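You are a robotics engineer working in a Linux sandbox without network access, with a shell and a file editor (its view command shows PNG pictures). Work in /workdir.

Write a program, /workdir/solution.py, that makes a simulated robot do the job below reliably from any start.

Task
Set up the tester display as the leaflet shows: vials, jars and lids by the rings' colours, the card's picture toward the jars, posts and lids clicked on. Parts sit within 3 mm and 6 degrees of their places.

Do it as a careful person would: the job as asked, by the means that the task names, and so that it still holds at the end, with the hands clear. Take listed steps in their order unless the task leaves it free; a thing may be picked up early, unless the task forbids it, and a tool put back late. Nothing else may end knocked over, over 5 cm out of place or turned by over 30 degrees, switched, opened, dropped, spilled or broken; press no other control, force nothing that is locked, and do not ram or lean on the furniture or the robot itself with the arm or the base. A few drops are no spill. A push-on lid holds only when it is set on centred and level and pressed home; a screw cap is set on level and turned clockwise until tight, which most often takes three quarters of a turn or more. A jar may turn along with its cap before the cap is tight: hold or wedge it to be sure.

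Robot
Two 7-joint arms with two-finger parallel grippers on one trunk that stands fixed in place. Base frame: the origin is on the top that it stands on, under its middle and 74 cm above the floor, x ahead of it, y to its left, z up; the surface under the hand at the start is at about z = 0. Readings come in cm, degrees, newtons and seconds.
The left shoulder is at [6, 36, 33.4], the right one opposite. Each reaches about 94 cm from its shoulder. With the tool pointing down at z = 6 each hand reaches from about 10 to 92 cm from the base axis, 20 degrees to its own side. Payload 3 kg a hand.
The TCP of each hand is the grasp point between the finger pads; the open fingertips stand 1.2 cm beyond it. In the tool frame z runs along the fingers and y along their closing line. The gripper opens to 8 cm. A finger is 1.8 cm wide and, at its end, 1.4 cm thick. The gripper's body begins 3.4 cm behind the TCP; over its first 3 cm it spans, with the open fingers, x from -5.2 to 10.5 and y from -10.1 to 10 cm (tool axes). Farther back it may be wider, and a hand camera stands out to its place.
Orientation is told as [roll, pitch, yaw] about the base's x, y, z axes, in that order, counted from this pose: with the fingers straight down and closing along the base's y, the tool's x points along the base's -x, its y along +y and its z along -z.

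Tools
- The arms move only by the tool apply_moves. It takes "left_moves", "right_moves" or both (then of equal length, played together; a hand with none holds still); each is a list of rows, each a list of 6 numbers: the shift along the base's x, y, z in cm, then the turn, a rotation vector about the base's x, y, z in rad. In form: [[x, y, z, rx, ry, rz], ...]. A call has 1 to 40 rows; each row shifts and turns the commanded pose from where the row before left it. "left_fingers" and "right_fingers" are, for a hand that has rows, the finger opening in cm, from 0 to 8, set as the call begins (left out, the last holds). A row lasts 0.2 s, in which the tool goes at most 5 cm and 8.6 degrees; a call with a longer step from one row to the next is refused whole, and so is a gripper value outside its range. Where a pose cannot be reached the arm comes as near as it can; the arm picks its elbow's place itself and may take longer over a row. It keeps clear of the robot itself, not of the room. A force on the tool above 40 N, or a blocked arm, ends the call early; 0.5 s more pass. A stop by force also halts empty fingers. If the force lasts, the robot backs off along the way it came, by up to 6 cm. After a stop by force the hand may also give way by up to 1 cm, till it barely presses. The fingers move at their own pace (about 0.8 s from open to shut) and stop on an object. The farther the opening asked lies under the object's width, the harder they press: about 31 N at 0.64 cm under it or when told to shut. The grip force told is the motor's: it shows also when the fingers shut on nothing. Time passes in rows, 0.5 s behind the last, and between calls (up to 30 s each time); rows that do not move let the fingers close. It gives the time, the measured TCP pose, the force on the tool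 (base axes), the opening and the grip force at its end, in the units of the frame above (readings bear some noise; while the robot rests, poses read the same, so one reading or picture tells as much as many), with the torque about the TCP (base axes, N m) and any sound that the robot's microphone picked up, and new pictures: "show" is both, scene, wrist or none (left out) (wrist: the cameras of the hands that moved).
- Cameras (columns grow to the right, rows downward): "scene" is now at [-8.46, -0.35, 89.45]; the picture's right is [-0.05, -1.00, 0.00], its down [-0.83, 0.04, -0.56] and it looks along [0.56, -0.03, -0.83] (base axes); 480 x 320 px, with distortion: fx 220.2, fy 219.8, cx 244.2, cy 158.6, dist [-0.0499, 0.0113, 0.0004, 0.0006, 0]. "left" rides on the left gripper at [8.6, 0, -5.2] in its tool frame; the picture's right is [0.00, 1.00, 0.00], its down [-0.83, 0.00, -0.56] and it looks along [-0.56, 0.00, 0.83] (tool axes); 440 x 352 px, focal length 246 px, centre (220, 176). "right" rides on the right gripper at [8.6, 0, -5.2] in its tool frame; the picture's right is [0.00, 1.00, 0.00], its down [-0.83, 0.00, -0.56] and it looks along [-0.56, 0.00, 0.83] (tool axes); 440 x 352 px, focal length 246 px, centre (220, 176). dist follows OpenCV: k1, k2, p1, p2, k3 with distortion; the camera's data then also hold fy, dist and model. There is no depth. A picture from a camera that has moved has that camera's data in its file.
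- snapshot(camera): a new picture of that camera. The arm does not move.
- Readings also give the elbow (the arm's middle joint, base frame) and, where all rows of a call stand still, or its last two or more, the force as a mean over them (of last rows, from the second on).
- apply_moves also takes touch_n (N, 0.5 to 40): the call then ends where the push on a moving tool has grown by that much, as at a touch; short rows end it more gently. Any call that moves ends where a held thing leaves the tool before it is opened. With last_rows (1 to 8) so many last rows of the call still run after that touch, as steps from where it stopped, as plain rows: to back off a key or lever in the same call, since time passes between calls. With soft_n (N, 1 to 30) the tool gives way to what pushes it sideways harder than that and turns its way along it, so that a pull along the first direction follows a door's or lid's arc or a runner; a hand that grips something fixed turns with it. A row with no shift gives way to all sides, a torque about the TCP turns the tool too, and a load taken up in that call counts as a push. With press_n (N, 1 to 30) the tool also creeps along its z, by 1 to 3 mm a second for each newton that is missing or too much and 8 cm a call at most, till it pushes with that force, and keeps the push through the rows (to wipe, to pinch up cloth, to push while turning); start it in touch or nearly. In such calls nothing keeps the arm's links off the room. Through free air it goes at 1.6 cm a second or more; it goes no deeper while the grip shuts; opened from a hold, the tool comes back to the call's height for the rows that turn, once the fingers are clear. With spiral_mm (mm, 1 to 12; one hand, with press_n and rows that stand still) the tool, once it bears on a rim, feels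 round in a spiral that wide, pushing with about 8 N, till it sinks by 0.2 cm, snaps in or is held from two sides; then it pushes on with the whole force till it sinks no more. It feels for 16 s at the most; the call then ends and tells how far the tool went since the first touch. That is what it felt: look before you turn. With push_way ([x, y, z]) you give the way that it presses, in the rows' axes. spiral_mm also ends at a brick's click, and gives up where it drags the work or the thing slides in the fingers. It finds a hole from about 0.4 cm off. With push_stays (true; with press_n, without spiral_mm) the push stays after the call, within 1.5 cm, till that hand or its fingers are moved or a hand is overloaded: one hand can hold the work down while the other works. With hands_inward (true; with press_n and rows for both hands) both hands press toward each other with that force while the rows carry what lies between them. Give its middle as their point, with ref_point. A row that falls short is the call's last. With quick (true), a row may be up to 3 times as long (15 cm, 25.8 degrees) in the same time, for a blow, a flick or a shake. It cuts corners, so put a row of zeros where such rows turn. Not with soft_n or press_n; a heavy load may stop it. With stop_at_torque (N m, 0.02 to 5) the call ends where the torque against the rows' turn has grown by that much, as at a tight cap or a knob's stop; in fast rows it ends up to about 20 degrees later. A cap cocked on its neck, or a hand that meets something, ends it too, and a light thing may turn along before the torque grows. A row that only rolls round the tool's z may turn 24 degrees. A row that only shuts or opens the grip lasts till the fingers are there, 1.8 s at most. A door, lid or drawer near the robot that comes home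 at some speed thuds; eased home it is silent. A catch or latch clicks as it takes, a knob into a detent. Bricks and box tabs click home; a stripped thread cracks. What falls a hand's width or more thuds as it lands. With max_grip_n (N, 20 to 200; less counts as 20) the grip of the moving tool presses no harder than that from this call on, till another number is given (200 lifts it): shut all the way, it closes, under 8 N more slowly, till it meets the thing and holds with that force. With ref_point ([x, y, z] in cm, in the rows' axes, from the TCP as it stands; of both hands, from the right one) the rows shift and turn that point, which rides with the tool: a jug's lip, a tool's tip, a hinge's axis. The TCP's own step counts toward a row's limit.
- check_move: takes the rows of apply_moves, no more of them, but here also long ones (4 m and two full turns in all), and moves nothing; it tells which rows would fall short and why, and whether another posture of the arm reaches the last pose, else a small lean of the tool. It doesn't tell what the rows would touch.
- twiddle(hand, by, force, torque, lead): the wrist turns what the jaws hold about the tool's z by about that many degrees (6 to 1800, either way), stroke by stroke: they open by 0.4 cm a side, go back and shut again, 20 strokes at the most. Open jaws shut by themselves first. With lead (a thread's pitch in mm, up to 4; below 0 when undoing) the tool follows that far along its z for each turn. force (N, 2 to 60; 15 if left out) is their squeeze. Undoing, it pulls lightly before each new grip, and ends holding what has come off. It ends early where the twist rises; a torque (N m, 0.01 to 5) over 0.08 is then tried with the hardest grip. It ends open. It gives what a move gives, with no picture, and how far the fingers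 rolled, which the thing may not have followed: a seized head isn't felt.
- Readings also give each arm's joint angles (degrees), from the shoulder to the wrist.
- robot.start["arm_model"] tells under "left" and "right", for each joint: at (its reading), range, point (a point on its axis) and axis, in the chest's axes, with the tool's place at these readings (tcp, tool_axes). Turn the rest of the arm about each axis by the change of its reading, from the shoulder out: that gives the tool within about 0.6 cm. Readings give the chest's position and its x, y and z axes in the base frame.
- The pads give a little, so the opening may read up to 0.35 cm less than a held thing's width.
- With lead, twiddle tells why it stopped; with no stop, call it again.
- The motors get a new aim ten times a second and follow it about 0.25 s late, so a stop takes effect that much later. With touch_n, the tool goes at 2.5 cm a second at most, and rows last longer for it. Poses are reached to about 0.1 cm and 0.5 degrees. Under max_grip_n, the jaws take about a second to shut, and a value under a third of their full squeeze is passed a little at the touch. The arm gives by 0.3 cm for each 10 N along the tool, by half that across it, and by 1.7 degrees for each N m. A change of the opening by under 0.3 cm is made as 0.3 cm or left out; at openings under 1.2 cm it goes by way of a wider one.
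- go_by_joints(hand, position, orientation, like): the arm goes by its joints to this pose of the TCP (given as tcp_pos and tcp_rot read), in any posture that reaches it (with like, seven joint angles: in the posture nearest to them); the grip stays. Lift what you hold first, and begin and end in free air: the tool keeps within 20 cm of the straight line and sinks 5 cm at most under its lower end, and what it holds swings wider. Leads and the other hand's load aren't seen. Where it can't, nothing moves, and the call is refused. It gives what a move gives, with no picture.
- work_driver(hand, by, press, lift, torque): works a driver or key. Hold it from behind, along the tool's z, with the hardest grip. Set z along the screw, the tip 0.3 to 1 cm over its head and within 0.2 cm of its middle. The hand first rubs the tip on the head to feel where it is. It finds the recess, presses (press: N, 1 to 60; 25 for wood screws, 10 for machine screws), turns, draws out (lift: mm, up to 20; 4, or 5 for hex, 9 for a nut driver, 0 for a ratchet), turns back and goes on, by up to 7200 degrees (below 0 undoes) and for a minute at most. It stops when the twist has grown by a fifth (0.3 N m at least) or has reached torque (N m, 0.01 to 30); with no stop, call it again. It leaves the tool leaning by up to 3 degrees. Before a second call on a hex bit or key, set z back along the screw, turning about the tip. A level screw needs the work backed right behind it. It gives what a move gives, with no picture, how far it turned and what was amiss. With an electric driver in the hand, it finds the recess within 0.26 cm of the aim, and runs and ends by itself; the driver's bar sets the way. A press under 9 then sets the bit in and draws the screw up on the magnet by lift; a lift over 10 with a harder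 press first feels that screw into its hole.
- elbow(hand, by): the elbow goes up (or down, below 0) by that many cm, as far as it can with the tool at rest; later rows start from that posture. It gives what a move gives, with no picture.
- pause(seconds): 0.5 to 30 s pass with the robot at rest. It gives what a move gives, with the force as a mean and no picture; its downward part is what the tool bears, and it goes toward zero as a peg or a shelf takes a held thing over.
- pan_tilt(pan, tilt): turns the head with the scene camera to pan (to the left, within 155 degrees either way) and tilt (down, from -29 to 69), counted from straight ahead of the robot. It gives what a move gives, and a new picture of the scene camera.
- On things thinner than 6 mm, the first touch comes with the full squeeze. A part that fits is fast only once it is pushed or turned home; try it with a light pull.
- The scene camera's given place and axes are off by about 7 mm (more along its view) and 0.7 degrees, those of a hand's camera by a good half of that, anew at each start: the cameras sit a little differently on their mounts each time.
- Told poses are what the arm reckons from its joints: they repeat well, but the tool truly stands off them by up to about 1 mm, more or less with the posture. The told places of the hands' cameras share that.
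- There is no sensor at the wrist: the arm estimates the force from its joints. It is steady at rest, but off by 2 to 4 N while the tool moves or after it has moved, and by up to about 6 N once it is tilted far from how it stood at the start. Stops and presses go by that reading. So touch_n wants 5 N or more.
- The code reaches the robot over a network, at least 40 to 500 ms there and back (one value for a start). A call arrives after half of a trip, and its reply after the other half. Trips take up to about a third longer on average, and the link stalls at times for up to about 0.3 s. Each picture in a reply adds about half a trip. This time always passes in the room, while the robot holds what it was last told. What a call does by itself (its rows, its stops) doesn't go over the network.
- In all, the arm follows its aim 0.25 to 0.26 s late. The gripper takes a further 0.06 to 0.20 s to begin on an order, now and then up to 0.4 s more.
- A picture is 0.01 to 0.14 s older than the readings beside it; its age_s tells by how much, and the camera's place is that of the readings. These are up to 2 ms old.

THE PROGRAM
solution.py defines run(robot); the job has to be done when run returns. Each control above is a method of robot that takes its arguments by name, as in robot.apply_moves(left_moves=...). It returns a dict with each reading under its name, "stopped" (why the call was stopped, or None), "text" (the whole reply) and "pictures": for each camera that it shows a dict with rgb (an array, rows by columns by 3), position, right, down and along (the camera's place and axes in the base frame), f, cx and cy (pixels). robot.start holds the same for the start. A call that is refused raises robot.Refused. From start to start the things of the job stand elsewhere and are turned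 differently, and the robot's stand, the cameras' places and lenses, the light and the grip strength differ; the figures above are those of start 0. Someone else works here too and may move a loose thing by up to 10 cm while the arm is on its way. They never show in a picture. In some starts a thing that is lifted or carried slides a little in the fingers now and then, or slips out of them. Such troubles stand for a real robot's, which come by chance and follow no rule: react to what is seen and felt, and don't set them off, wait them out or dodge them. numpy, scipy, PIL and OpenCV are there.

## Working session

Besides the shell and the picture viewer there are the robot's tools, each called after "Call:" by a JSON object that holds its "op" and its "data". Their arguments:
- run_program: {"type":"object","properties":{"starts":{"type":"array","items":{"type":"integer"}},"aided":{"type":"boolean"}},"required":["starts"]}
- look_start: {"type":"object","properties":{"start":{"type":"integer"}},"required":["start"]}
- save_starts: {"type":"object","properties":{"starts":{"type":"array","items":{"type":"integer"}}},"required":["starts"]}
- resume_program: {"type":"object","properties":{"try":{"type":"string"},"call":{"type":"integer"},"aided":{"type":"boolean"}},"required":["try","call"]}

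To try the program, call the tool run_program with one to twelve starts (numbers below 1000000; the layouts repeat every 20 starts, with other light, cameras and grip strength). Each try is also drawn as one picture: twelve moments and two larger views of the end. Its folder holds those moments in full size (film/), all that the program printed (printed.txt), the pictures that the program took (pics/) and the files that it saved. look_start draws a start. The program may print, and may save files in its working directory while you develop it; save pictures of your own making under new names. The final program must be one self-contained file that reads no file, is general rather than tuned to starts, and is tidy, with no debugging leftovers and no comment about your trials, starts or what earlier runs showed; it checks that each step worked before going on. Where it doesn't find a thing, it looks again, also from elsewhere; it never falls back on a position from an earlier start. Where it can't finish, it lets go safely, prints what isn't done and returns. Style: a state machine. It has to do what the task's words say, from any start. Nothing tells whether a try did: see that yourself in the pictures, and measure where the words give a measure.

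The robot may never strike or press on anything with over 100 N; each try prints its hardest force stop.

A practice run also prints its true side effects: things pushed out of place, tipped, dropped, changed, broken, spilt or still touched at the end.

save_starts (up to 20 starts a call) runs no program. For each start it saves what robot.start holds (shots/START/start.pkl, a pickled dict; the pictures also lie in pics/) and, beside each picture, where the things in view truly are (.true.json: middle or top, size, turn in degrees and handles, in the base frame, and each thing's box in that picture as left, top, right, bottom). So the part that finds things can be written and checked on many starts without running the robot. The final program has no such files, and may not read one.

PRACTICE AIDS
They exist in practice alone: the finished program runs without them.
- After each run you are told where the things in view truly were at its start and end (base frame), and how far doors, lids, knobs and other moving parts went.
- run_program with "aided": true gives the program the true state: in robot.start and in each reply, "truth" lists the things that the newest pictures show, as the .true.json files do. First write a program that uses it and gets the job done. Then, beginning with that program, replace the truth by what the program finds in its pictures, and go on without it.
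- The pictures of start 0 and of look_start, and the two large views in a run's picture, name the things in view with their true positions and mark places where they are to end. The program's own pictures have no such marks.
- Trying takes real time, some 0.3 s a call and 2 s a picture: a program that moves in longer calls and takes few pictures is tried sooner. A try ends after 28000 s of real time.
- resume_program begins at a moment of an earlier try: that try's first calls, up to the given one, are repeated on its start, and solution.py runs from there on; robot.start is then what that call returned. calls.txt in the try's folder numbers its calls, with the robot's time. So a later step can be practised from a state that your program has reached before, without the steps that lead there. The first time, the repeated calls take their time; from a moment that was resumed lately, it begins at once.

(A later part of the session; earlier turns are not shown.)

View /workdir/tmp/m0.png

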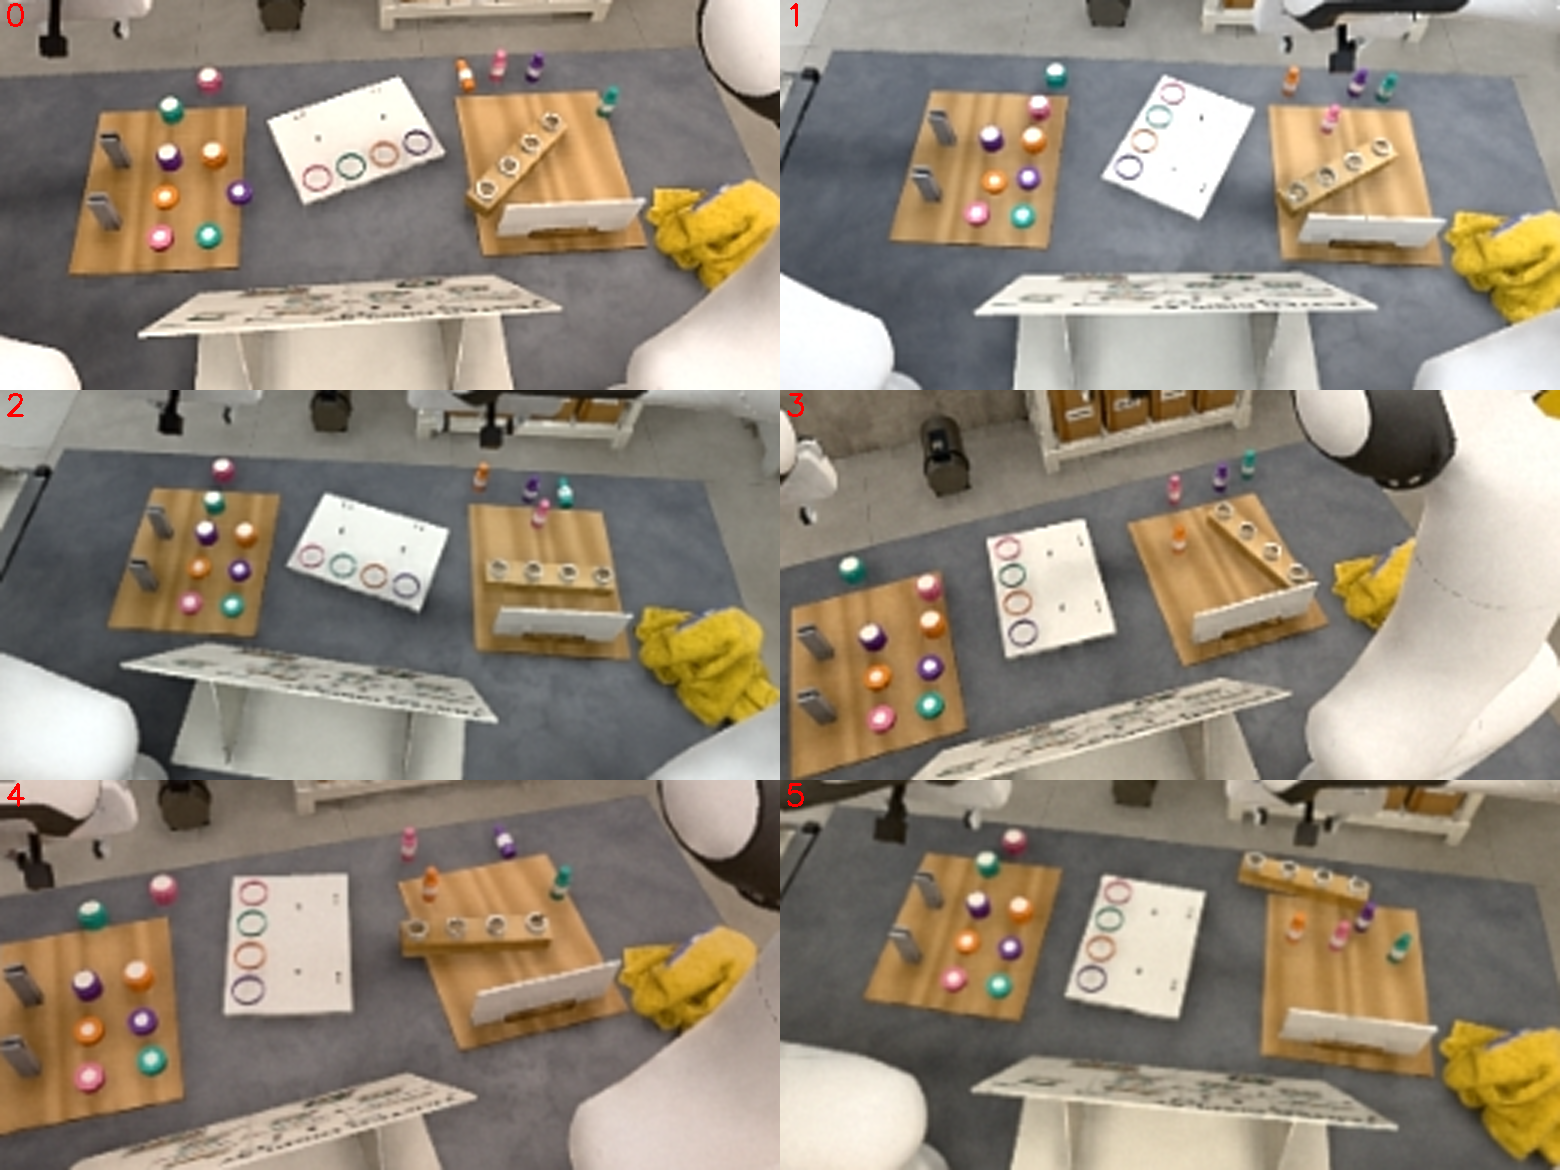

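View /workdir/tmp/m1.png

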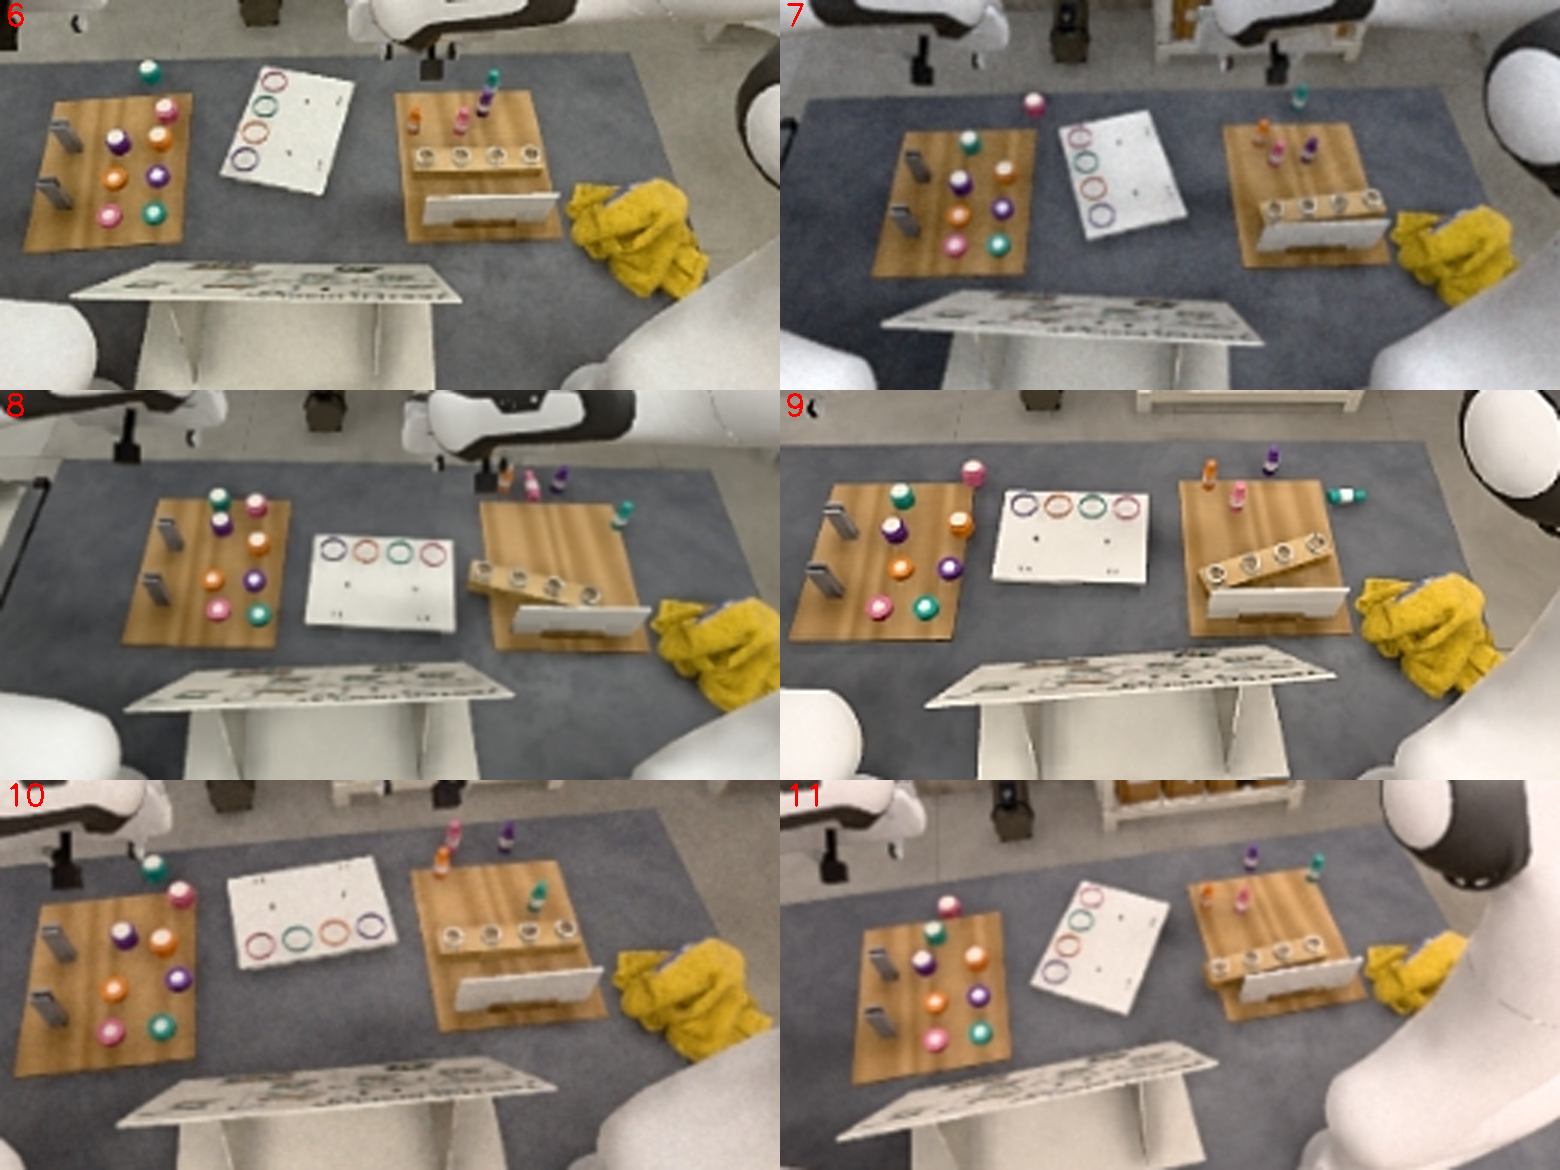

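View /workdir/tmp/m2.png

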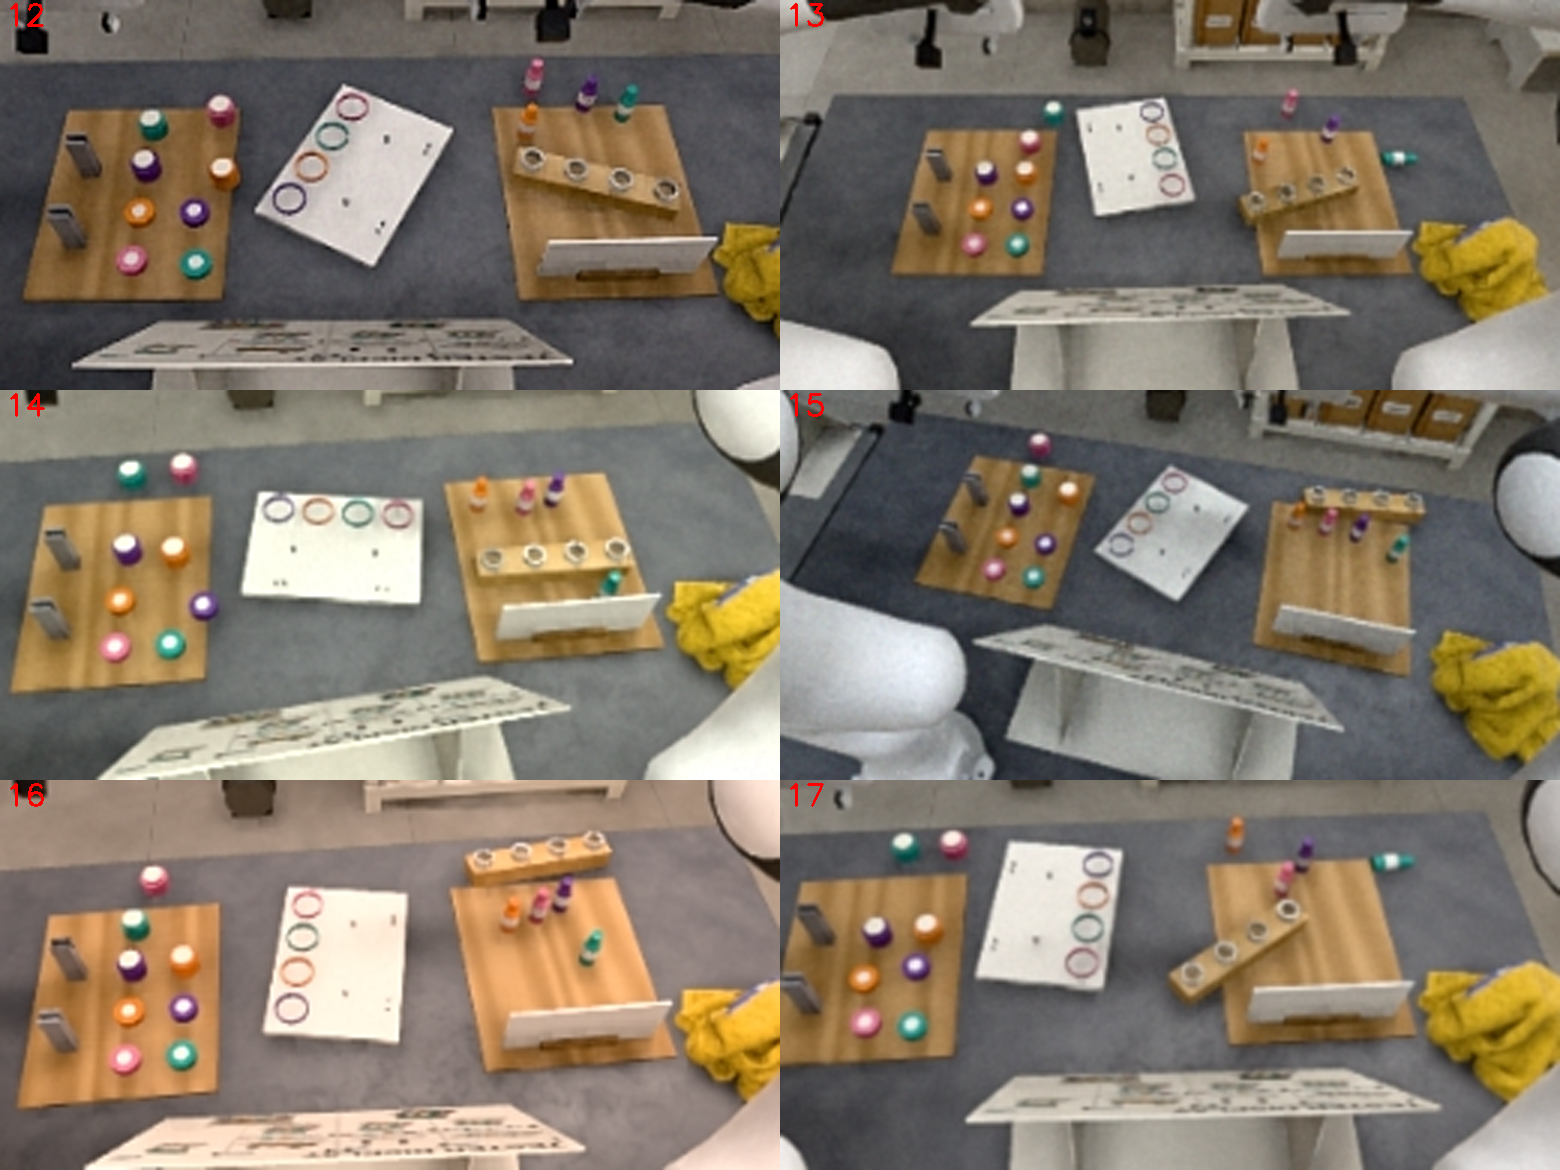

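```bash
cd /workdir; python3 -c "
import cv2, numpy as np, pickle
a=cv2.resize(cv2.imread('shots/18/pics/000_scene.png'),None,fx=2.2,fy=2.2,interpolation=cv2.INTER_CUBIC)
b=np.vstack([cv2.imread('shots/18/pics/000_left.png'),cv2.imread('shots/18/pics/000_right.png')])
cv2.imwrite('tmp/a.png',np.hstack([a,b]))
for s in range(20):
    d=pickle.load(open(f'shots/{s}/start.pkl','rb'))
    print(s,d['left_tcp_pos'],d['left_tcp_rot'],d['right_tcp_pos'],d['right_tcp_rot'],d['head pan, tilt'] if 'head pan, tilt' in d else d['text'].split('\n')[-1],d['pictures']['scene']['position'],d['pictures']['scene']['f'],d['pictures']['left']['f'],d['pictures']['right']['f'],d['chest position'], 'dist' in d['pictures']['left'])
"
```

```text
0 [57.82, 34.18, 25.15] [0.0, 0.0, 0.0] [62.13, -17.45, 27.8] [0.0, 0.0, 0.1] [-2.7, 56.1] [-8.46 -0.35 89.45] 220.2 245.9 245.9 [-0.02, 0.0, 33.4] False
1 [61.13, 31.52, 32.76] [0.0, 0.0, 0.0] [54.33, -22.1, 25.19] [0.0, 0.0, 0.1] [2.7, 57.1] [-8.57  0.34 89.32] 211.2 245.9 245.9 [-0.01, 0.0, 33.4] False
2 [54.65, 28.8, 28.79] [0.0, 0.0, 0.0] [53.58, -11.36, 30.22] [0.0, 0.0, 0.0] [3.6, 56.3] [-8.48  0.48 89.43] 198.1 245.9 245.9 [-0.02, -0.01, 33.41] False
3 [54.69, 26.76, 28.64] [0.0, 0.0, 0.0] [64.84, -22.99, 30.07] [0.0, 0.0, 0.0] [-18.4, 53.5] [-8.56 -2.48 89.79] 214.0 245.9 245.9 [-0.01, 0.02, 33.41] False
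4 [56.02, 19.43, 24.22] [0.1, 0.0, -0.2] [59.87, -28.03, 30.63] [0.0, 0.0, 0.0] [-12.7, 55.5] [-8.57 -1.67 89.52] 248.1 245.9 245.9 [-0.0, -0.0, 33.4] False
5 [43.83, 34.81, 31.88] [0.0, 0.0, 0.0] [57.2, -9.95, 24.33] [0.0, 0.0, 0.0] [8.5, 56.7] [-8.6   1.11 89.37] 218.4 245.9 245.9 [0.01, 0.0, 33.4] False
6 [52.0, 39.45, 30.72] [-0.1, 0.1, 0.0] [50.35, -11.19, 25.78] [0.0, 0.0, -0.1] [-1.5, 57.6] [-8.63 -0.19 89.25] 208.4 245.9 245.9 [0.0, -0.0, 33.41] False
7 [55.39, 25.54, 26.94] [0.0, 0.0, 0.0] [56.65, -21.76, 24.18] [0.0, 0.0, 0.0] [-2.2, 54.7] [-8.3  -0.29 89.63] 196.7 245.9 245.9 [0.01, -0.01, 33.4] False
8 [49.73, 29.3, 30.24] [0.0, 0.0, 0.0] [50.44, -14.06, 25.03] [0.1, 0.1, -0.4] [1.6, 56.4] [-8.49  0.21 89.4 ] 200.9 245.9 245.9 [0.0, -0.0, 33.39] False
9 [52.15, 44.21, 29.95] [0.0, 0.0, 0.0] [63.17, -13.2, 33.58] [0.0, 0.0, 0.0] [-1.4, 57.0] [-8.56 -0.18 89.33] 213.3 245.9 245.9 [-0.0, -0.0, 33.4] False
10 [47.99, 22.68, 27.66] [0.0, 0.1, 0.0] [49.6, -16.74, 33.15] [0.0, 0.0, 0.0] [-7.3, 56.3] [-8.54 -0.96 89.41] 227.9 245.9 245.9 [-0.01, -0.01, 33.38] False
11 [53.4, 25.53, 29.58] [0.0, -0.1, 0.0] [63.36, -28.74, 27.64] [0.0, 0.0, 0.1] [-10.9, 55.2] [-8.48 -1.44 89.57] 199.5 245.9 245.9 [-0.02, -0.02, 33.4] False
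12 [56.88, 32.32, 24.77] [0.0, 0.0, 0.0] [48.6, -17.92, 34.36] [0.0, 0.0, 0.0] [-1.0, 55.3] [-8.17 -0.13 89.29] 266.6 245.9 245.9 [-0.0, 0.01, 33.39] False
13 [52.83, 26.15, 32.34] [0.0, -0.1, 0.0] [57.04, -26.57, 28.82] [0.0, 0.0, 0.0] [-0.4, 55.0] [-8.320e+00 -5.000e-02  8.959e+01] 197.1 245.9 245.9 [0.01, -0.01, 33.39] False
14 [57.55, 26.76, 30.57] [0.0, -0.1, 0.1] [65.38, -18.26, 31.41] [0.0, 0.0, 0.1] [-4.7, 56.1] [-8.48 -0.62 89.44] 252.3 245.9 245.9 [-0.02, -0.01, 33.4] False
15 [50.24, 44.5, 27.65] [0.0, 0.1, -0.2] [63.13, -4.39, 24.67] [0.0, 0.0, 0.0] [12.2, 56.6] [-8.68  1.59 89.38] 195.7 245.9 245.9 [0.01, -0.01, 33.39] False
16 [59.69, 27.34, 30.63] [0.0, 0.0, 0.0] [64.88, -20.24, 29.32] [0.0, 0.0, 0.0] [-5.1, 54.7] [-8.32 -0.69 89.63] 255.9 245.9 245.9 [-0.01, 0.0, 33.4] False
17 [56.45, 36.46, 24.15] [0.0, 0.0, 0.0] [58.3, -13.13, 29.45] [0.0, 0.0, 0.0] [-3.5, 56.0] [-8.46 -0.46 89.45] 250.1 245.9 245.9 [0.01, 0.0, 33.41] False
18 [48.04, 28.72, 27.73] [0.0, 0.0, 0.0] [58.64, -16.32, 24.13] [0.0, 0.0, 0.0] [-0.6, 60.3] [-8.960e+00 -7.000e-02  8.889e+01] 251.4 245.9 245.9 [0.01, 0.0, 33.4] False
19 [64.03, 20.24, 24.3] [0.0, 0.1, 0.0] [49.79, -28.07, 26.79] [0.0, 0.0, 0.0] [-3.2, 55.2] [-8.36 -0.44 89.56] 242.9 245.9 245.9 [-0.02, 0.0, 33.39] False
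```

View /workdir/tmp/a.png

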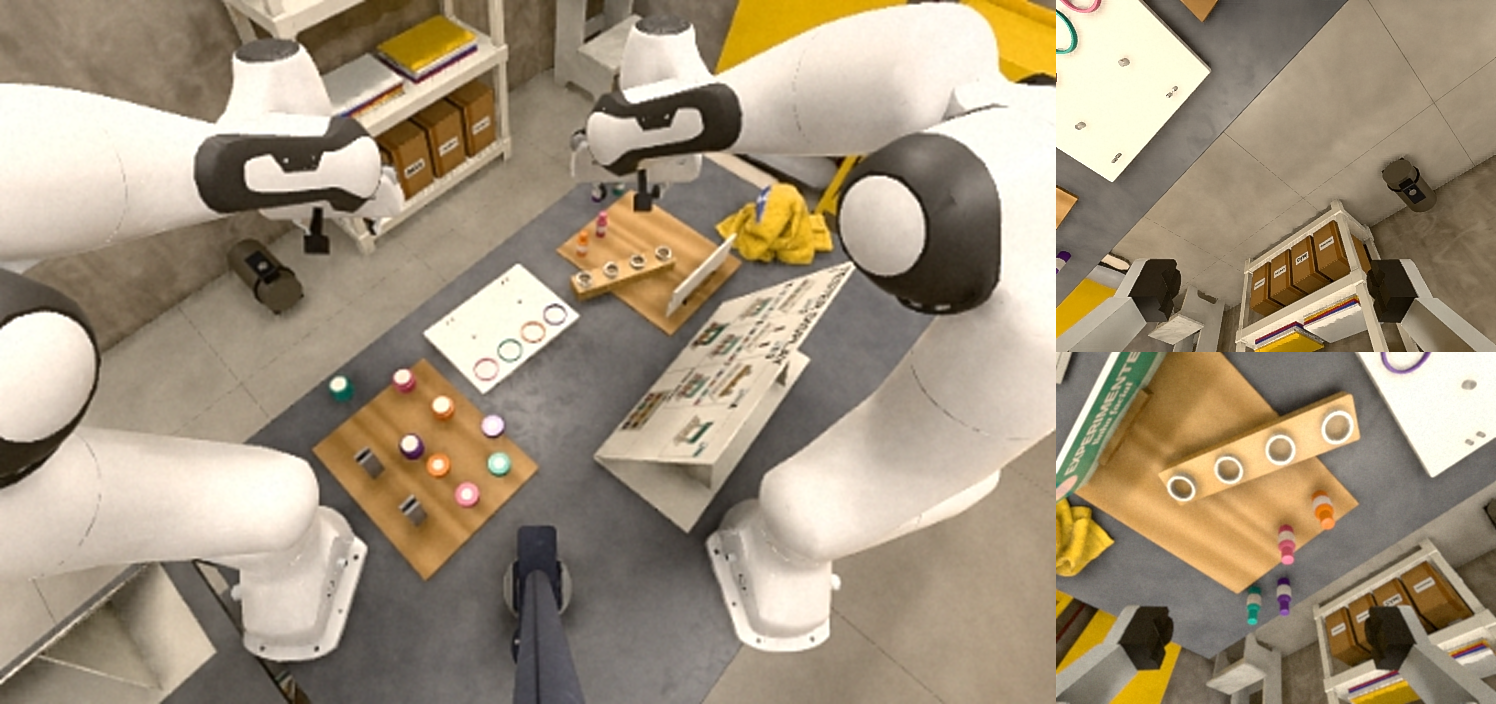

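```bash
mkdir -p /workdir/dev; cd /workdir; cat > dev/xlib.py <<'EOF'
import numpy as np, cv2, os, pickle, time
from scipy.spatial.transform import Rotation as Rot
R0 = np.diag([-1.0, 1.0, -1.0])
def rpy2R(r): return Rot.from_euler('xyz', r, degrees=True).as_matrix() @ R0
def R2rpy(R): return Rot.from_matrix(R @ R0.T).as_euler('xyz', degrees=True)
def Rz(a): return Rot.from_euler('z', a, degrees=True).as_matrix()
def Ry(a): return Rot.from_euler('y', a, degrees=True).as_matrix()
def Rx(a): return Rot.from_euler('x', a, degrees=True).as_matrix()
def TR(yaw, pitch=0, roll=0): return Rz(yaw) @ Ry(pitch) @ Rx(roll) @ R0
class X:
    def __init__(s, robot):
        s.r = robot; s.last = robot.start; s.n = 0
    def pose(s, h):
        return np.array(s.last[h+'_tcp_pos'], float), rpy2R(s.last[h+'_tcp_rot'])
    def go(s, h, p, R=None, step=4.0, ang=8.0, pad=0, **kw):
        p0, Ra = s.pose(h)
        if R is None: R = Ra
        d = np.array(p, float) - p0
        rv = Rot.from_matrix(R @ Ra.T).as_rotvec()
        n = int(max(1, np.ceil(np.linalg.norm(d)/step), np.ceil(np.degrees(np.linalg.norm(rv))/ang)))
        rows = [list(d/n)+list(rv/n)]*n + [[0]*6]*pad
        f = kw.pop('fingers', None)
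        if f is not None: kw[h+'_fingers'] = f
        while rows:
            s.last = s.r.apply_moves(**{h+'_moves': rows[:40]}, **kw)
            rows = rows[40:]
            if s.last['stopped']: break
        s.rep(h)
        return s.last
    def rep(s, h, tag=''):
        l = s.last
        print(tag, 't', l['t'], h, l[h+'_tcp_pos'], l[h+'_tcp_rot'], 'F', l[h+'_wrist_force'], 'T', l[h+'_wrist_torque'], 'gap', l[h+'_finger_gap'], l[h+'_finger_force'], 'J', l[h+'_joint angles'], 'STOP', l['stopped'], {k:v for k,v in l.items() if 'sound' in k or 'heard' in k})
    def fingers(s, h, g, n=1, **kw):
        s.last = s.r.apply_moves(**{h+'_moves': [[0]*6]*n, h+'_fingers': g}, **kw); s.rep(h, 'fing')
        return s.last
    def snap(s, cam):
        r = s.r.snapshot(camera=cam)
        return r
EOF
cat > dev/e1.py <<'EOF'
def run(robot):
    x = X(robot)
    print(os.getcwd(), os.listdir('.'), os.path.exists('/workdir/dev'))
    print([a for a in dir(robot) if not a.startswith('_')])
    print(robot.start.get('truth'))
    x.go('left', [50, 42, 30], TR(0))
    x.go('right', [58, -15, 30], TR(90))
    x.go('right', [55, -5, 30], TR(180))
    r = x.snap('right'); print(r.keys()); print(r['text'])
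    x.go('right', [50, -2, 22], TR(180, -35))
    x.snap('right')
    for y, z in [(-10, 24), (0, 24), (10, 24), (10, 14), (0, 14), (-10, 14)]:
        x.go('right', [38, y, z], TR(180, -35))
        x.snap('right')
    print(x.last['text'])
    x.go('right', [50, -2, 30], TR(180, 0))
    x.go('right', [50, -30, 22], TR(180, -10))
    x.snap('right')
    x.snap('scene')
EOF
cat dev/xlib.py dev/e1.py > solution.py
```

```text
(no output)
```

Call:
{"op": "run_program", "data": {"starts": [0], "aided": true}}

```text
start 0: the program ran to its end; ended at 22 s after 22 calls; force stops 0; side effects: none; picture: runs/003_start0/film.png
truly, at the start (base frame, cm): display plinth middle [55.2, -2.2, 1.3], turned -70.0 degrees; display riser middle [48.0, -27.7, 2.6], turned 134.0 degrees; header card middle [36.2, -32.5, 4.8], turned 90.0 degrees; pink serum vial middle [67.5, -27.8, 3.2], turned 174.0 degrees; pink cream jar middle [68.4, 22.5, 1.6], turned -172.0 degrees; teal serum vial middle [58.1, -44.6, 3.8], turned -179.0 degrees; teal cream jar middle [61.7, 28.4, 2.2], turned -111.0 degrees; orange serum vial middle [67.3, -22.2, 1.1], turned 96.0 degrees; orange cream jar middle [52.0, 20.5, 2.2], turned 90.0 degrees; purple serum vial middle [67.0, -34.3, 3.2], turned -44.0 degrees; purple cream jar middle [52.0, 27.7, 2.2], turned 90.0 degrees; card post middle [41.0, 35.5, 4.6], turned 90.0 degrees; card post middle [52.0, 35.5, 4.6], turned 90.0 degrees; pink jar lid middle [38.0, 27.7, 1.3], turned 90.0 degrees; teal jar lid middle [38.0, 20.5, 1.3], turned 90.0 degrees; orange jar lid middle [45.0, 27.7, 1.3], turned 90.0 degrees
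truly, at the end (base frame, cm): display plinth middle [55.2, -2.2, 1.3], turned -70.0 degrees; display riser middle [48.0, -27.7, 2.6], turned 134.0 degrees; header card middle [36.2, -32.5, 4.8], turned 90.0 degrees; pink serum vial middle [67.5, -27.8, 3.2], turned 174.0 degrees; pink cream jar middle [68.4, 22.5, 1.6], turned -172.0 degrees; teal serum vial middle [58.1, -44.6, 3.8], turned -179.0 degrees; teal cream jar middle [61.7, 28.4, 2.2], turned -111.0 degrees; orange serum vial middle [67.3, -22.2, 1.1], turned 96.0 degrees; orange cream jar middle [52.0, 20.5, 2.2], turned 90.0 degrees; purple serum vial middle [67.0, -34.3, 3.2], turned -44.0 degrees; purple cream jar middle [52.0, 27.7, 2.2], turned 90.0 degrees; card post middle [41.0, 35.5, 4.6], turned 90.0 degrees; card post middle [52.0, 35.5, 4.6], turned 90.0 degrees; pink jar lid middle [38.0, 27.7, 1.3], turned 90.0 degrees; teal jar lid middle [38.0, 20.5, 1.3], turned 90.0 degrees; orange jar lid middle [45.0, 27.7, 1.3], turned 90.0 degrees
9, 0.5] T [0.17, -0.28, -0.08] gap 8.02 0.0 J [11.9, 7.8, 21.2, 114.1, -3.3, 58.7, -145.6] STOP None {}
dict_keys(['stopped', 'text', 'taken', 'truth', 'pictures'])
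taken
 t 9.2 right [49.92, -2.02, 22.1] [0.0, -34.9, -180.0] F [-0.5, 2.1, -1.1] T [-0.06, -0.43, 0.24] gap 8.02 0.1 J [11.5, 27.9, 23.4, 98.2, 8.6, 85.2, -147.8] STOP None {}
 t 10.7 right [38.01, -10.11, 23.85] [-0.1, -34.7, 179.9] F [-0.2, 0.2, -0.5] T [0.14, -0.15, 0.02] gap 8.02 0.0 J [6.1, 1.8, 25.1, 129.9, 17.0, 79.4, -156.3] STOP None {}
 t 11.9 right [38.01, 0.08, 24.04] [0.3, -35.4, 179.9] F [-1.1, 1.3, -0.3] T [-0.16, -0.42, 0.1] gap 8.02 0.1 J [12.1, 12.6, 29.2, 117.8, 16.9, 79.1, -145.2] STOP None {}
 t 13.2 right [38.02, 10.04, 24.04] [0.1, -34.9, -179.8] F [0.1, 1.3, -0.8] T [-0.16, -0.25, 0.26] gap 8.02 0.1 J [19.3, 24.7, 31.5, 103.0, 13.9, 79.0, -134.8] STOP None {}
 t 14.5 right [38.01, 9.93, 14.0] [0.0, -35.1, 179.8] F [-0.6, 1.8, -0.2] T [-0.14, -0.2, -0.08] gap 8.02 0.1 J [22.3, 33.3, 28.0, 106.0, 12.0, 68.1, -137.2] STOP None {}
 t 15.9 right [38.02, -0.01, 13.91] [-0.1, -35.0, 179.7] F [-0.8, 0.5, -0.3] T [-0.06, -0.09, -0.01] gap 8.02 0.0 J [13.7, 22.8, 27.9, 121.4, 13.7, 65.6, -146.3] STOP None {}
 t 17.3 right [37.98, -9.99, 14.07] [-0.1, -35.0, -179.8] F [-0.1, 2.5, -0.9] T [-0.23, -0.3, 0.23] gap 8.02 0.0 J [6.4, 13.7, 25.6, 132.8, 13.5, 65.5, -156.2] STOP None {}
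t: 17.3
left_tcp_pos: [49.94, 42.01, 29.99]
left_tcp_rot: [0.0, 0.1, 0.0]
left_wrist_force: [0.2, -0.1, 0.1]
left_wrist_torque: [0.07, 0.05, -0.02]
left_finger_gap: 8.02
left_finger_force: 0.2
left_joint angles: [-3.3, -15.7, -4.4, 140.8, -1.5, 54.9, -6.6]
left_elbow: [5.4, 36.6, 66.11]
right_tcp_pos: [37.98, -9.99, 14.07]
right_tcp_rot: [-0.1, -35.0, -179.8]
right_wrist_force: [-0.1, 2.5, -0.9]
right_wrist_torque: [-0.23, -0.3, 0.23]
right_finger_gap: 8.02
right_finger_force: 0.0
right_joint angles: [6.4, 13.7, 25.6, 132.8, 13.5, 65.5, -156.2]
right_elbow: [20.2, -30.8, 62.29]
right joints allow a turn about the tool's z of: [280.0, -50.0]
chest position: [-0.02, 0.0, 33.4]
chest axes: [[1.0, -0.0001, 0.0], [0.0001, 1.0, 0.0], [0.0, 0.0, 1.0]]
head pan, tilt: [-2.7, 56.1]
 t 19.3 right [50.01, -2.0, 29.96] [0.4, -0.2, 180.0] F [-0.4, -0.5, 0.7] T [0.18, -0.26, -0.12] gap 8.02 0.2 J [11.0, 3.9, 27.2, 119.1, -2.3, 57.8, -140.6] STOP None {}
 t 21.5 right [49.94, -30.02, 21.95] [0.0, -9.8, -179.8] F [0.4, 0.8, 0.9] T [-0.05, -0.2, 0.06] gap 8.02 0.0 J [-3.1, -3.5, 10.4, 138.9, 2.3, 54.3, -174.4] STOP None {}
```

```bash
cd /workdir; head -5 runs/003_start0/printed.txt | cut -c1-1500; ls runs/003_start0 runs/003_start0/pics; python3 -c "
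import cv2, numpy as np, glob
fs=sorted(glob.glob('runs/003_start0/pics/*right.png'))[1:]
print(fs)
ims=[cv2.imread(f) for f in fs][:9]
cv2.imwrite('tmp/a.png',np.vstack([np.hstack(ims[i:i+3]) for i in (0,3,6)]))
"
```

```text
/workdir/runs/003_start0 ['.link', 'solution.py', 'printed.txt', 'pics'] True
['Refused', 'start']
[{'name': 'display plinth', 'centre': [55.2, -2.2, 1.3], 'size': [24.4, 17.6, 2.6], 'yaw': -70.0, 'tilt': 0, 'foot_top_z': [0.0, 2.6]}, {'name': 'display riser', 'centre': [48.0, -27.7, 2.6], 'size': [21.6, 4.4, 4.0], 'yaw': 134.0, 'tilt': 0, 'foot_top_z': [0.6, 4.6]}, {'name': 'header card', 'centre': [36.2, -32.5, 4.8], 'size': [20.0, 0.4, 8.4], 'yaw': 90.0, 'tilt': 0, 'foot_top_z': [0.6, 9.0]}, {'name': 'pink serum vial', 'centre': [67.5, -27.8, 3.2], 'size': [2.2, 2.2, 6.3], 'yaw': 174.0, 'tilt': 0, 'foot_top_z': [0.0, 6.3]}, {'name': 'pink cream jar', 'centre': [68.4, 22.5, 1.6], 'size': [3.8, 3.8, 3.1], 'yaw': -172.0, 'tilt': 0, 'foot_top_z': [0.0, 3.1]}, {'name': 'teal serum vial', 'centre': [58.1, -44.6, 3.8], 'size': [2.2, 2.2, 6.3], 'yaw': -179.0, 'tilt': 0, 'foot_top_z': [0.6, 6.9]}, {'name': 'teal cream jar', 'centre': [61.7, 28.4, 2.2], 'size': [3.8, 3.8, 3.1], 'yaw': -111.0, 'tilt': 0, 'foot_top_z': [0.6, 3.7]}, {'name': 'orange serum vial', 'centre': [67.3, -22.2, 1.1], 'size': [2.2, 2.2, 6.3], 'yaw': 96.0, 'tilt': 90, 'foot_top_z': [-0.4, 2.6]}, {'name': 'orange cream jar', 'centre': [52.0, 20.5, 2.2], 'size': [3.8, 3.8, 3.1], 'yaw': 90.0, 'tilt': 0, 'foot_top_z': [0.6, 3.7]}, {'name': 'purple serum vial', 'centre': [67.0, -34.3, 3.2], 'size': [2.2, 2.2, 6.3], 'yaw': -44.0, 'tilt': 0, 'foot_top_z': [0.0, 6.3]}, {'name': 'purple cream jar', 'centre': [52.0, 27.7, 2.2], 'size': [3.8, 3.8, 3.1], 'yaw': 90.0, 'tilt': 0, 'foot_top_z': [0.6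, 3.7]}, {'name': 'card po
 t 1.5 left [49.95, 42.02, 30.04] [0.0, 0.0, 0.0] F [-0.2, -0.8, -0.1] T [0.09, 0.0, -0.02] gap 8.02 0.0 J [-3.3, -15.7, -4.4, 140.7, -1.4, 54.9, -6.7] STOP None {}
 t 4.5 right [58.05, -15.03, 29.93] [-0.2, -0.1, 89.9] F [0.3, 0.1, -0.3] T [0.06, -0.23, -0.03] gap 8.02 0.1 J [9.6, 4.1, 12.5, 118.6, -1.0, 57.1, -67.2] STOP None {}
runs/003_start0:
calls.txt
film
film.png
pics
printed.txt
solution.py

runs/003_start0/pics:
000_left.json
000_left.png
000_right.json
000_right.png
000_scene.json
000_scene.png
005_right.json
005_right.png
007_right.json
007_right.png
009_right.json
009_right.png
011_right.json
011_right.png
014_right.json
014_right.png
016_right.json
016_right.png
018_right.json
018_right.png
020_right.json
020_right.png
024_right.json
024_right.png
025_scene.json
025_scene.png
['runs/003_start0/pics/005_right.png', 'runs/003_start0/pics/007_right.png', 'runs/003_start0/pics/009_right.png', 'runs/003_start0/pics/011_right.png', 'runs/003_start0/pics/014_right.png', 'runs/003_start0/pics/016_right.png', 'runs/003_start0/pics/018_right.png', 'runs/003_start0/pics/020_right.png', 'runs/003_start0/pics/024_right.png']
```

View /workdir/tmp/a.png

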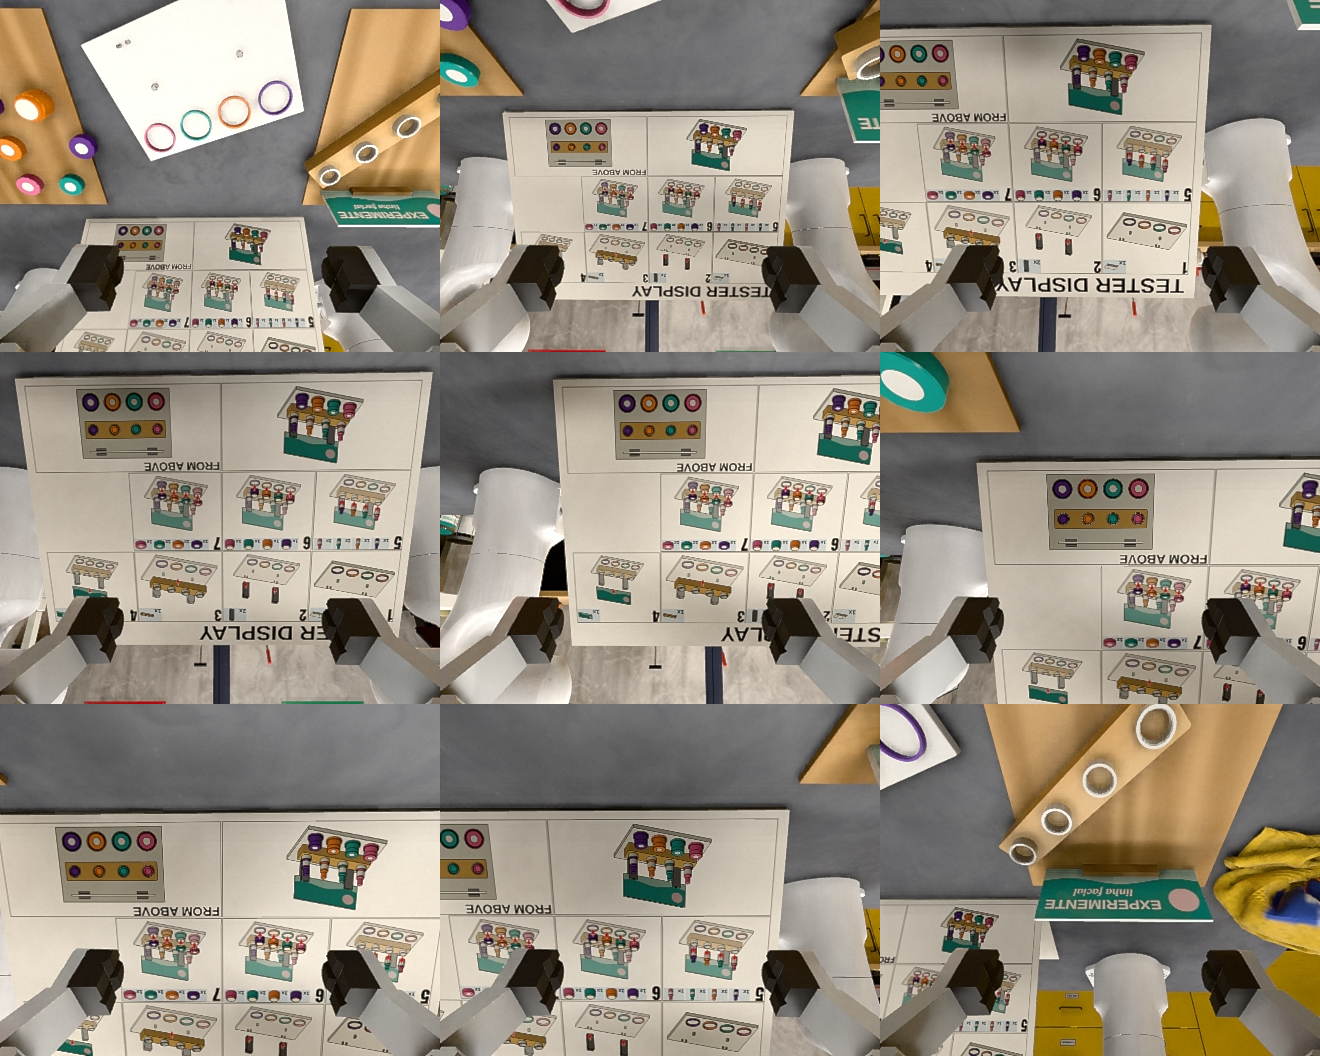

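View /workdir/runs/003_start0/film.png

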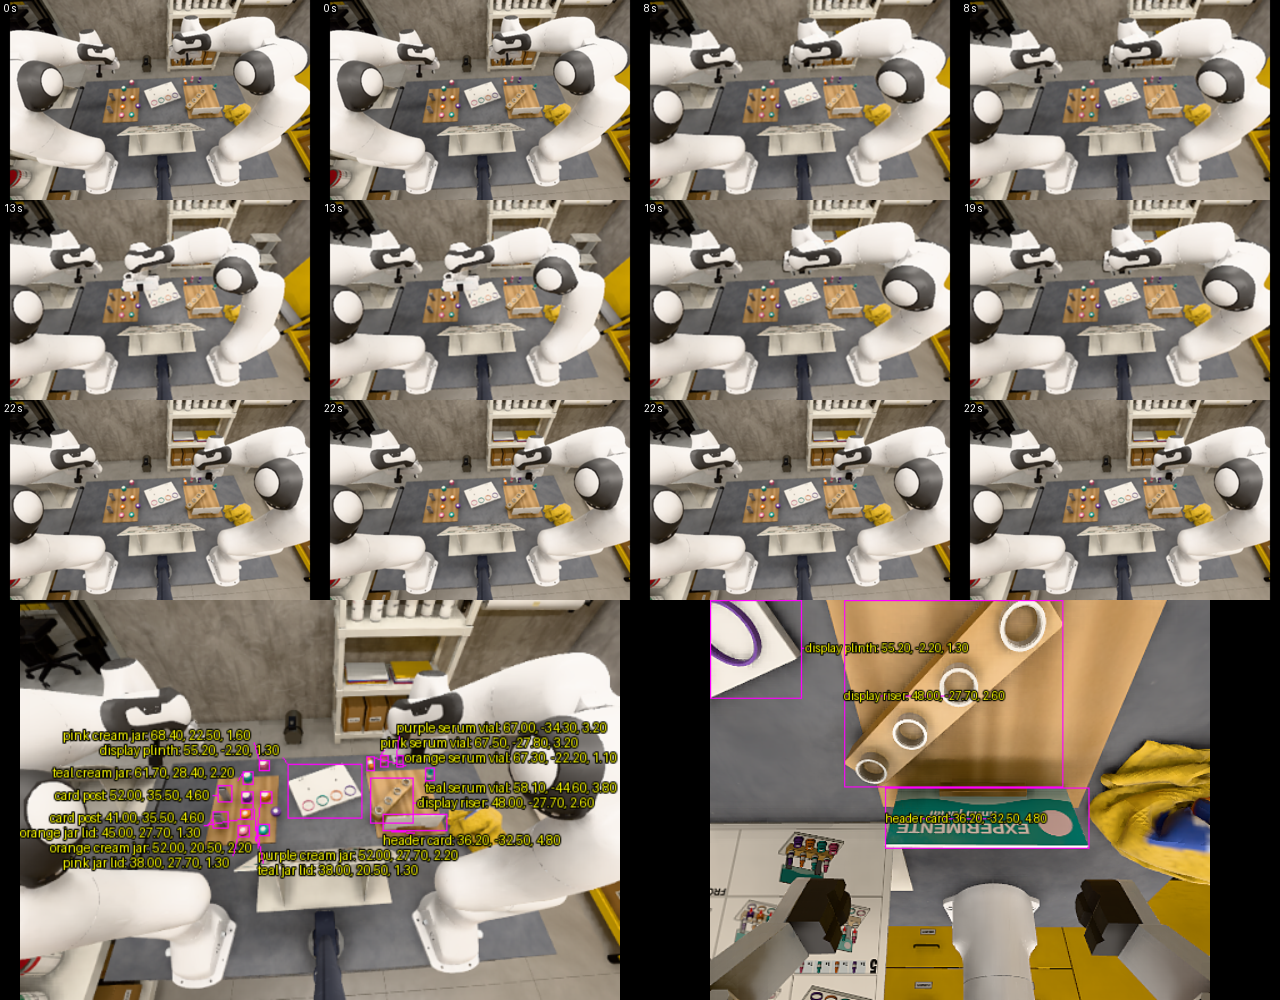

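```bash
cd /workdir; cat > dev/e2.py <<'EOF'
CAM = np.array([8.6, 0, -5.2]); ALONG = np.array([-0.5608, 0, 0.828])
def aim(x, h, target, dist, R, **kw):
    p = np.array(target, float) - R @ ALONG * dist - R @ CAM
    x.go(h, p, R, pad=2, **kw)
    return x.snap(h)
def run(robot):
    x = X(robot)
    x.go('left', [50, 42, 30], TR(0))
    x.go('right', [58, -15, 30], TR(90))
    x.go('right', [55, -5, 30], TR(180))
    R = TR(180, -35)
    for y, z in [(-14, 23), (-5, 23), (4, 23), (13, 23), (4, 15), (-5,15), (-14, 15)]:
        aim(x, 'right', [28 - z * 0.3, y, z], 17, R)
    aim(x, 'right', [28 - 7 * 0.3, -8, 7], 19, TR(180, -20))
    aim(x, 'right', [28 - 7 * 0.3, 9, 7], 19, TR(180, -20))
    x.go('right', [50, -2, 25], TR(180, 0))
    # card holder
    aim(x, 'right', [36.2, -32.5, 2], 24, TR(180, -5))
    x.go('right', [50, -20, 25], TR(90, 0))
    aim(x, 'right', [36.2, -28, 2], 22, TR(90, 0))
    x.go('right', [50, -20, 25], TR(20, 0))
    aim(x, 'right', [48, -27.7, 4], 18, TR(44, 0))
    x.go('right', [55, -20, 25], TR(20, 0))
    aim(x, 'right', [67, -28, 3], 17, TR(0, 0))
    x.go('right', [55, -20, 25], TR(20, 0))
    aim(x, 'right', [58, 6, 2.6], 14, TR(20, 0))
    aim(x, 'right', [63, -8, 2.6], 14, TR(20, 0))
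    aim(x, 'right', [50, -4, 2.6], 14, TR(20, 0))
    x.go('right', [55, -20, 25], TR(20, 0))
    aim(x, 'left', [52, 35.5, 6], 17, TR(0, 0))
    x.go('left', [50, 35, 25], TR(-90))
    aim(x, 'left', [52, 35.5, 6], 17, TR(-90, 0))
    x.go('left', [50, 25, 25], TR(0))
    aim(x, 'left', [48, 22, 2], 17, TR(0, 0))
EOF
cat dev/xlib.py dev/e2.py > solution.py
cat > dev/mont.py <<'EOF'
import sys, cv2, numpy as np, glob
def mont(fs, out, cols=3, scale=1.0, rot=False, label=True):
    ims=[]
    for f in fs:
        im=cv2.imread(f) if isinstance(f,str) else f
        if rot: im=im[::-1,::-1].copy()
        if im.shape[:2]!=(352,440) and isinstance(f,str): im=cv2.resize(im,(440,352))
        if scale!=1: im=cv2.resize(im,None,fx=scale,fy=scale,interpolation=cv2.INTER_CUBIC)
        if label and isinstance(f,str): cv2.putText(im,f.split('/')[-1][:-4],(4,16),0,0.5,(0,0,255),1)
        ims.append(im)
    while len(ims)%cols: ims.append(np.zeros_like(ims[0]))
    cv2.imwrite(out,np.vstack([np.hstack(ims[i:i+cols]) for i in range(0,len(ims),cols)]))
if __name__=='__main__':
    run=sys.argv[1]; a,b=int(sys.argv[2]),int(sys.argv[3])
    cols=int(sys.argv[4]) if len(sys.argv)>4 else 3
    sc=float(sys.argv[5]) if len(sys.argv)>5 else 1
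    fs=sorted(glob.glob(glob.glob(f'/workdir/runs/{run}*')[0]+'/pics/*.png'))
    fs=[f for f in fs if not f.split('/')[-1].startswith('000')][a:b]
    mont(fs,sys.argv[6] if len(sys.argv)>6 else '/workdir/tmp/a.png',cols,sc,rot=len(sys.argv)>7)
EOF
```

```text
(no output)
```

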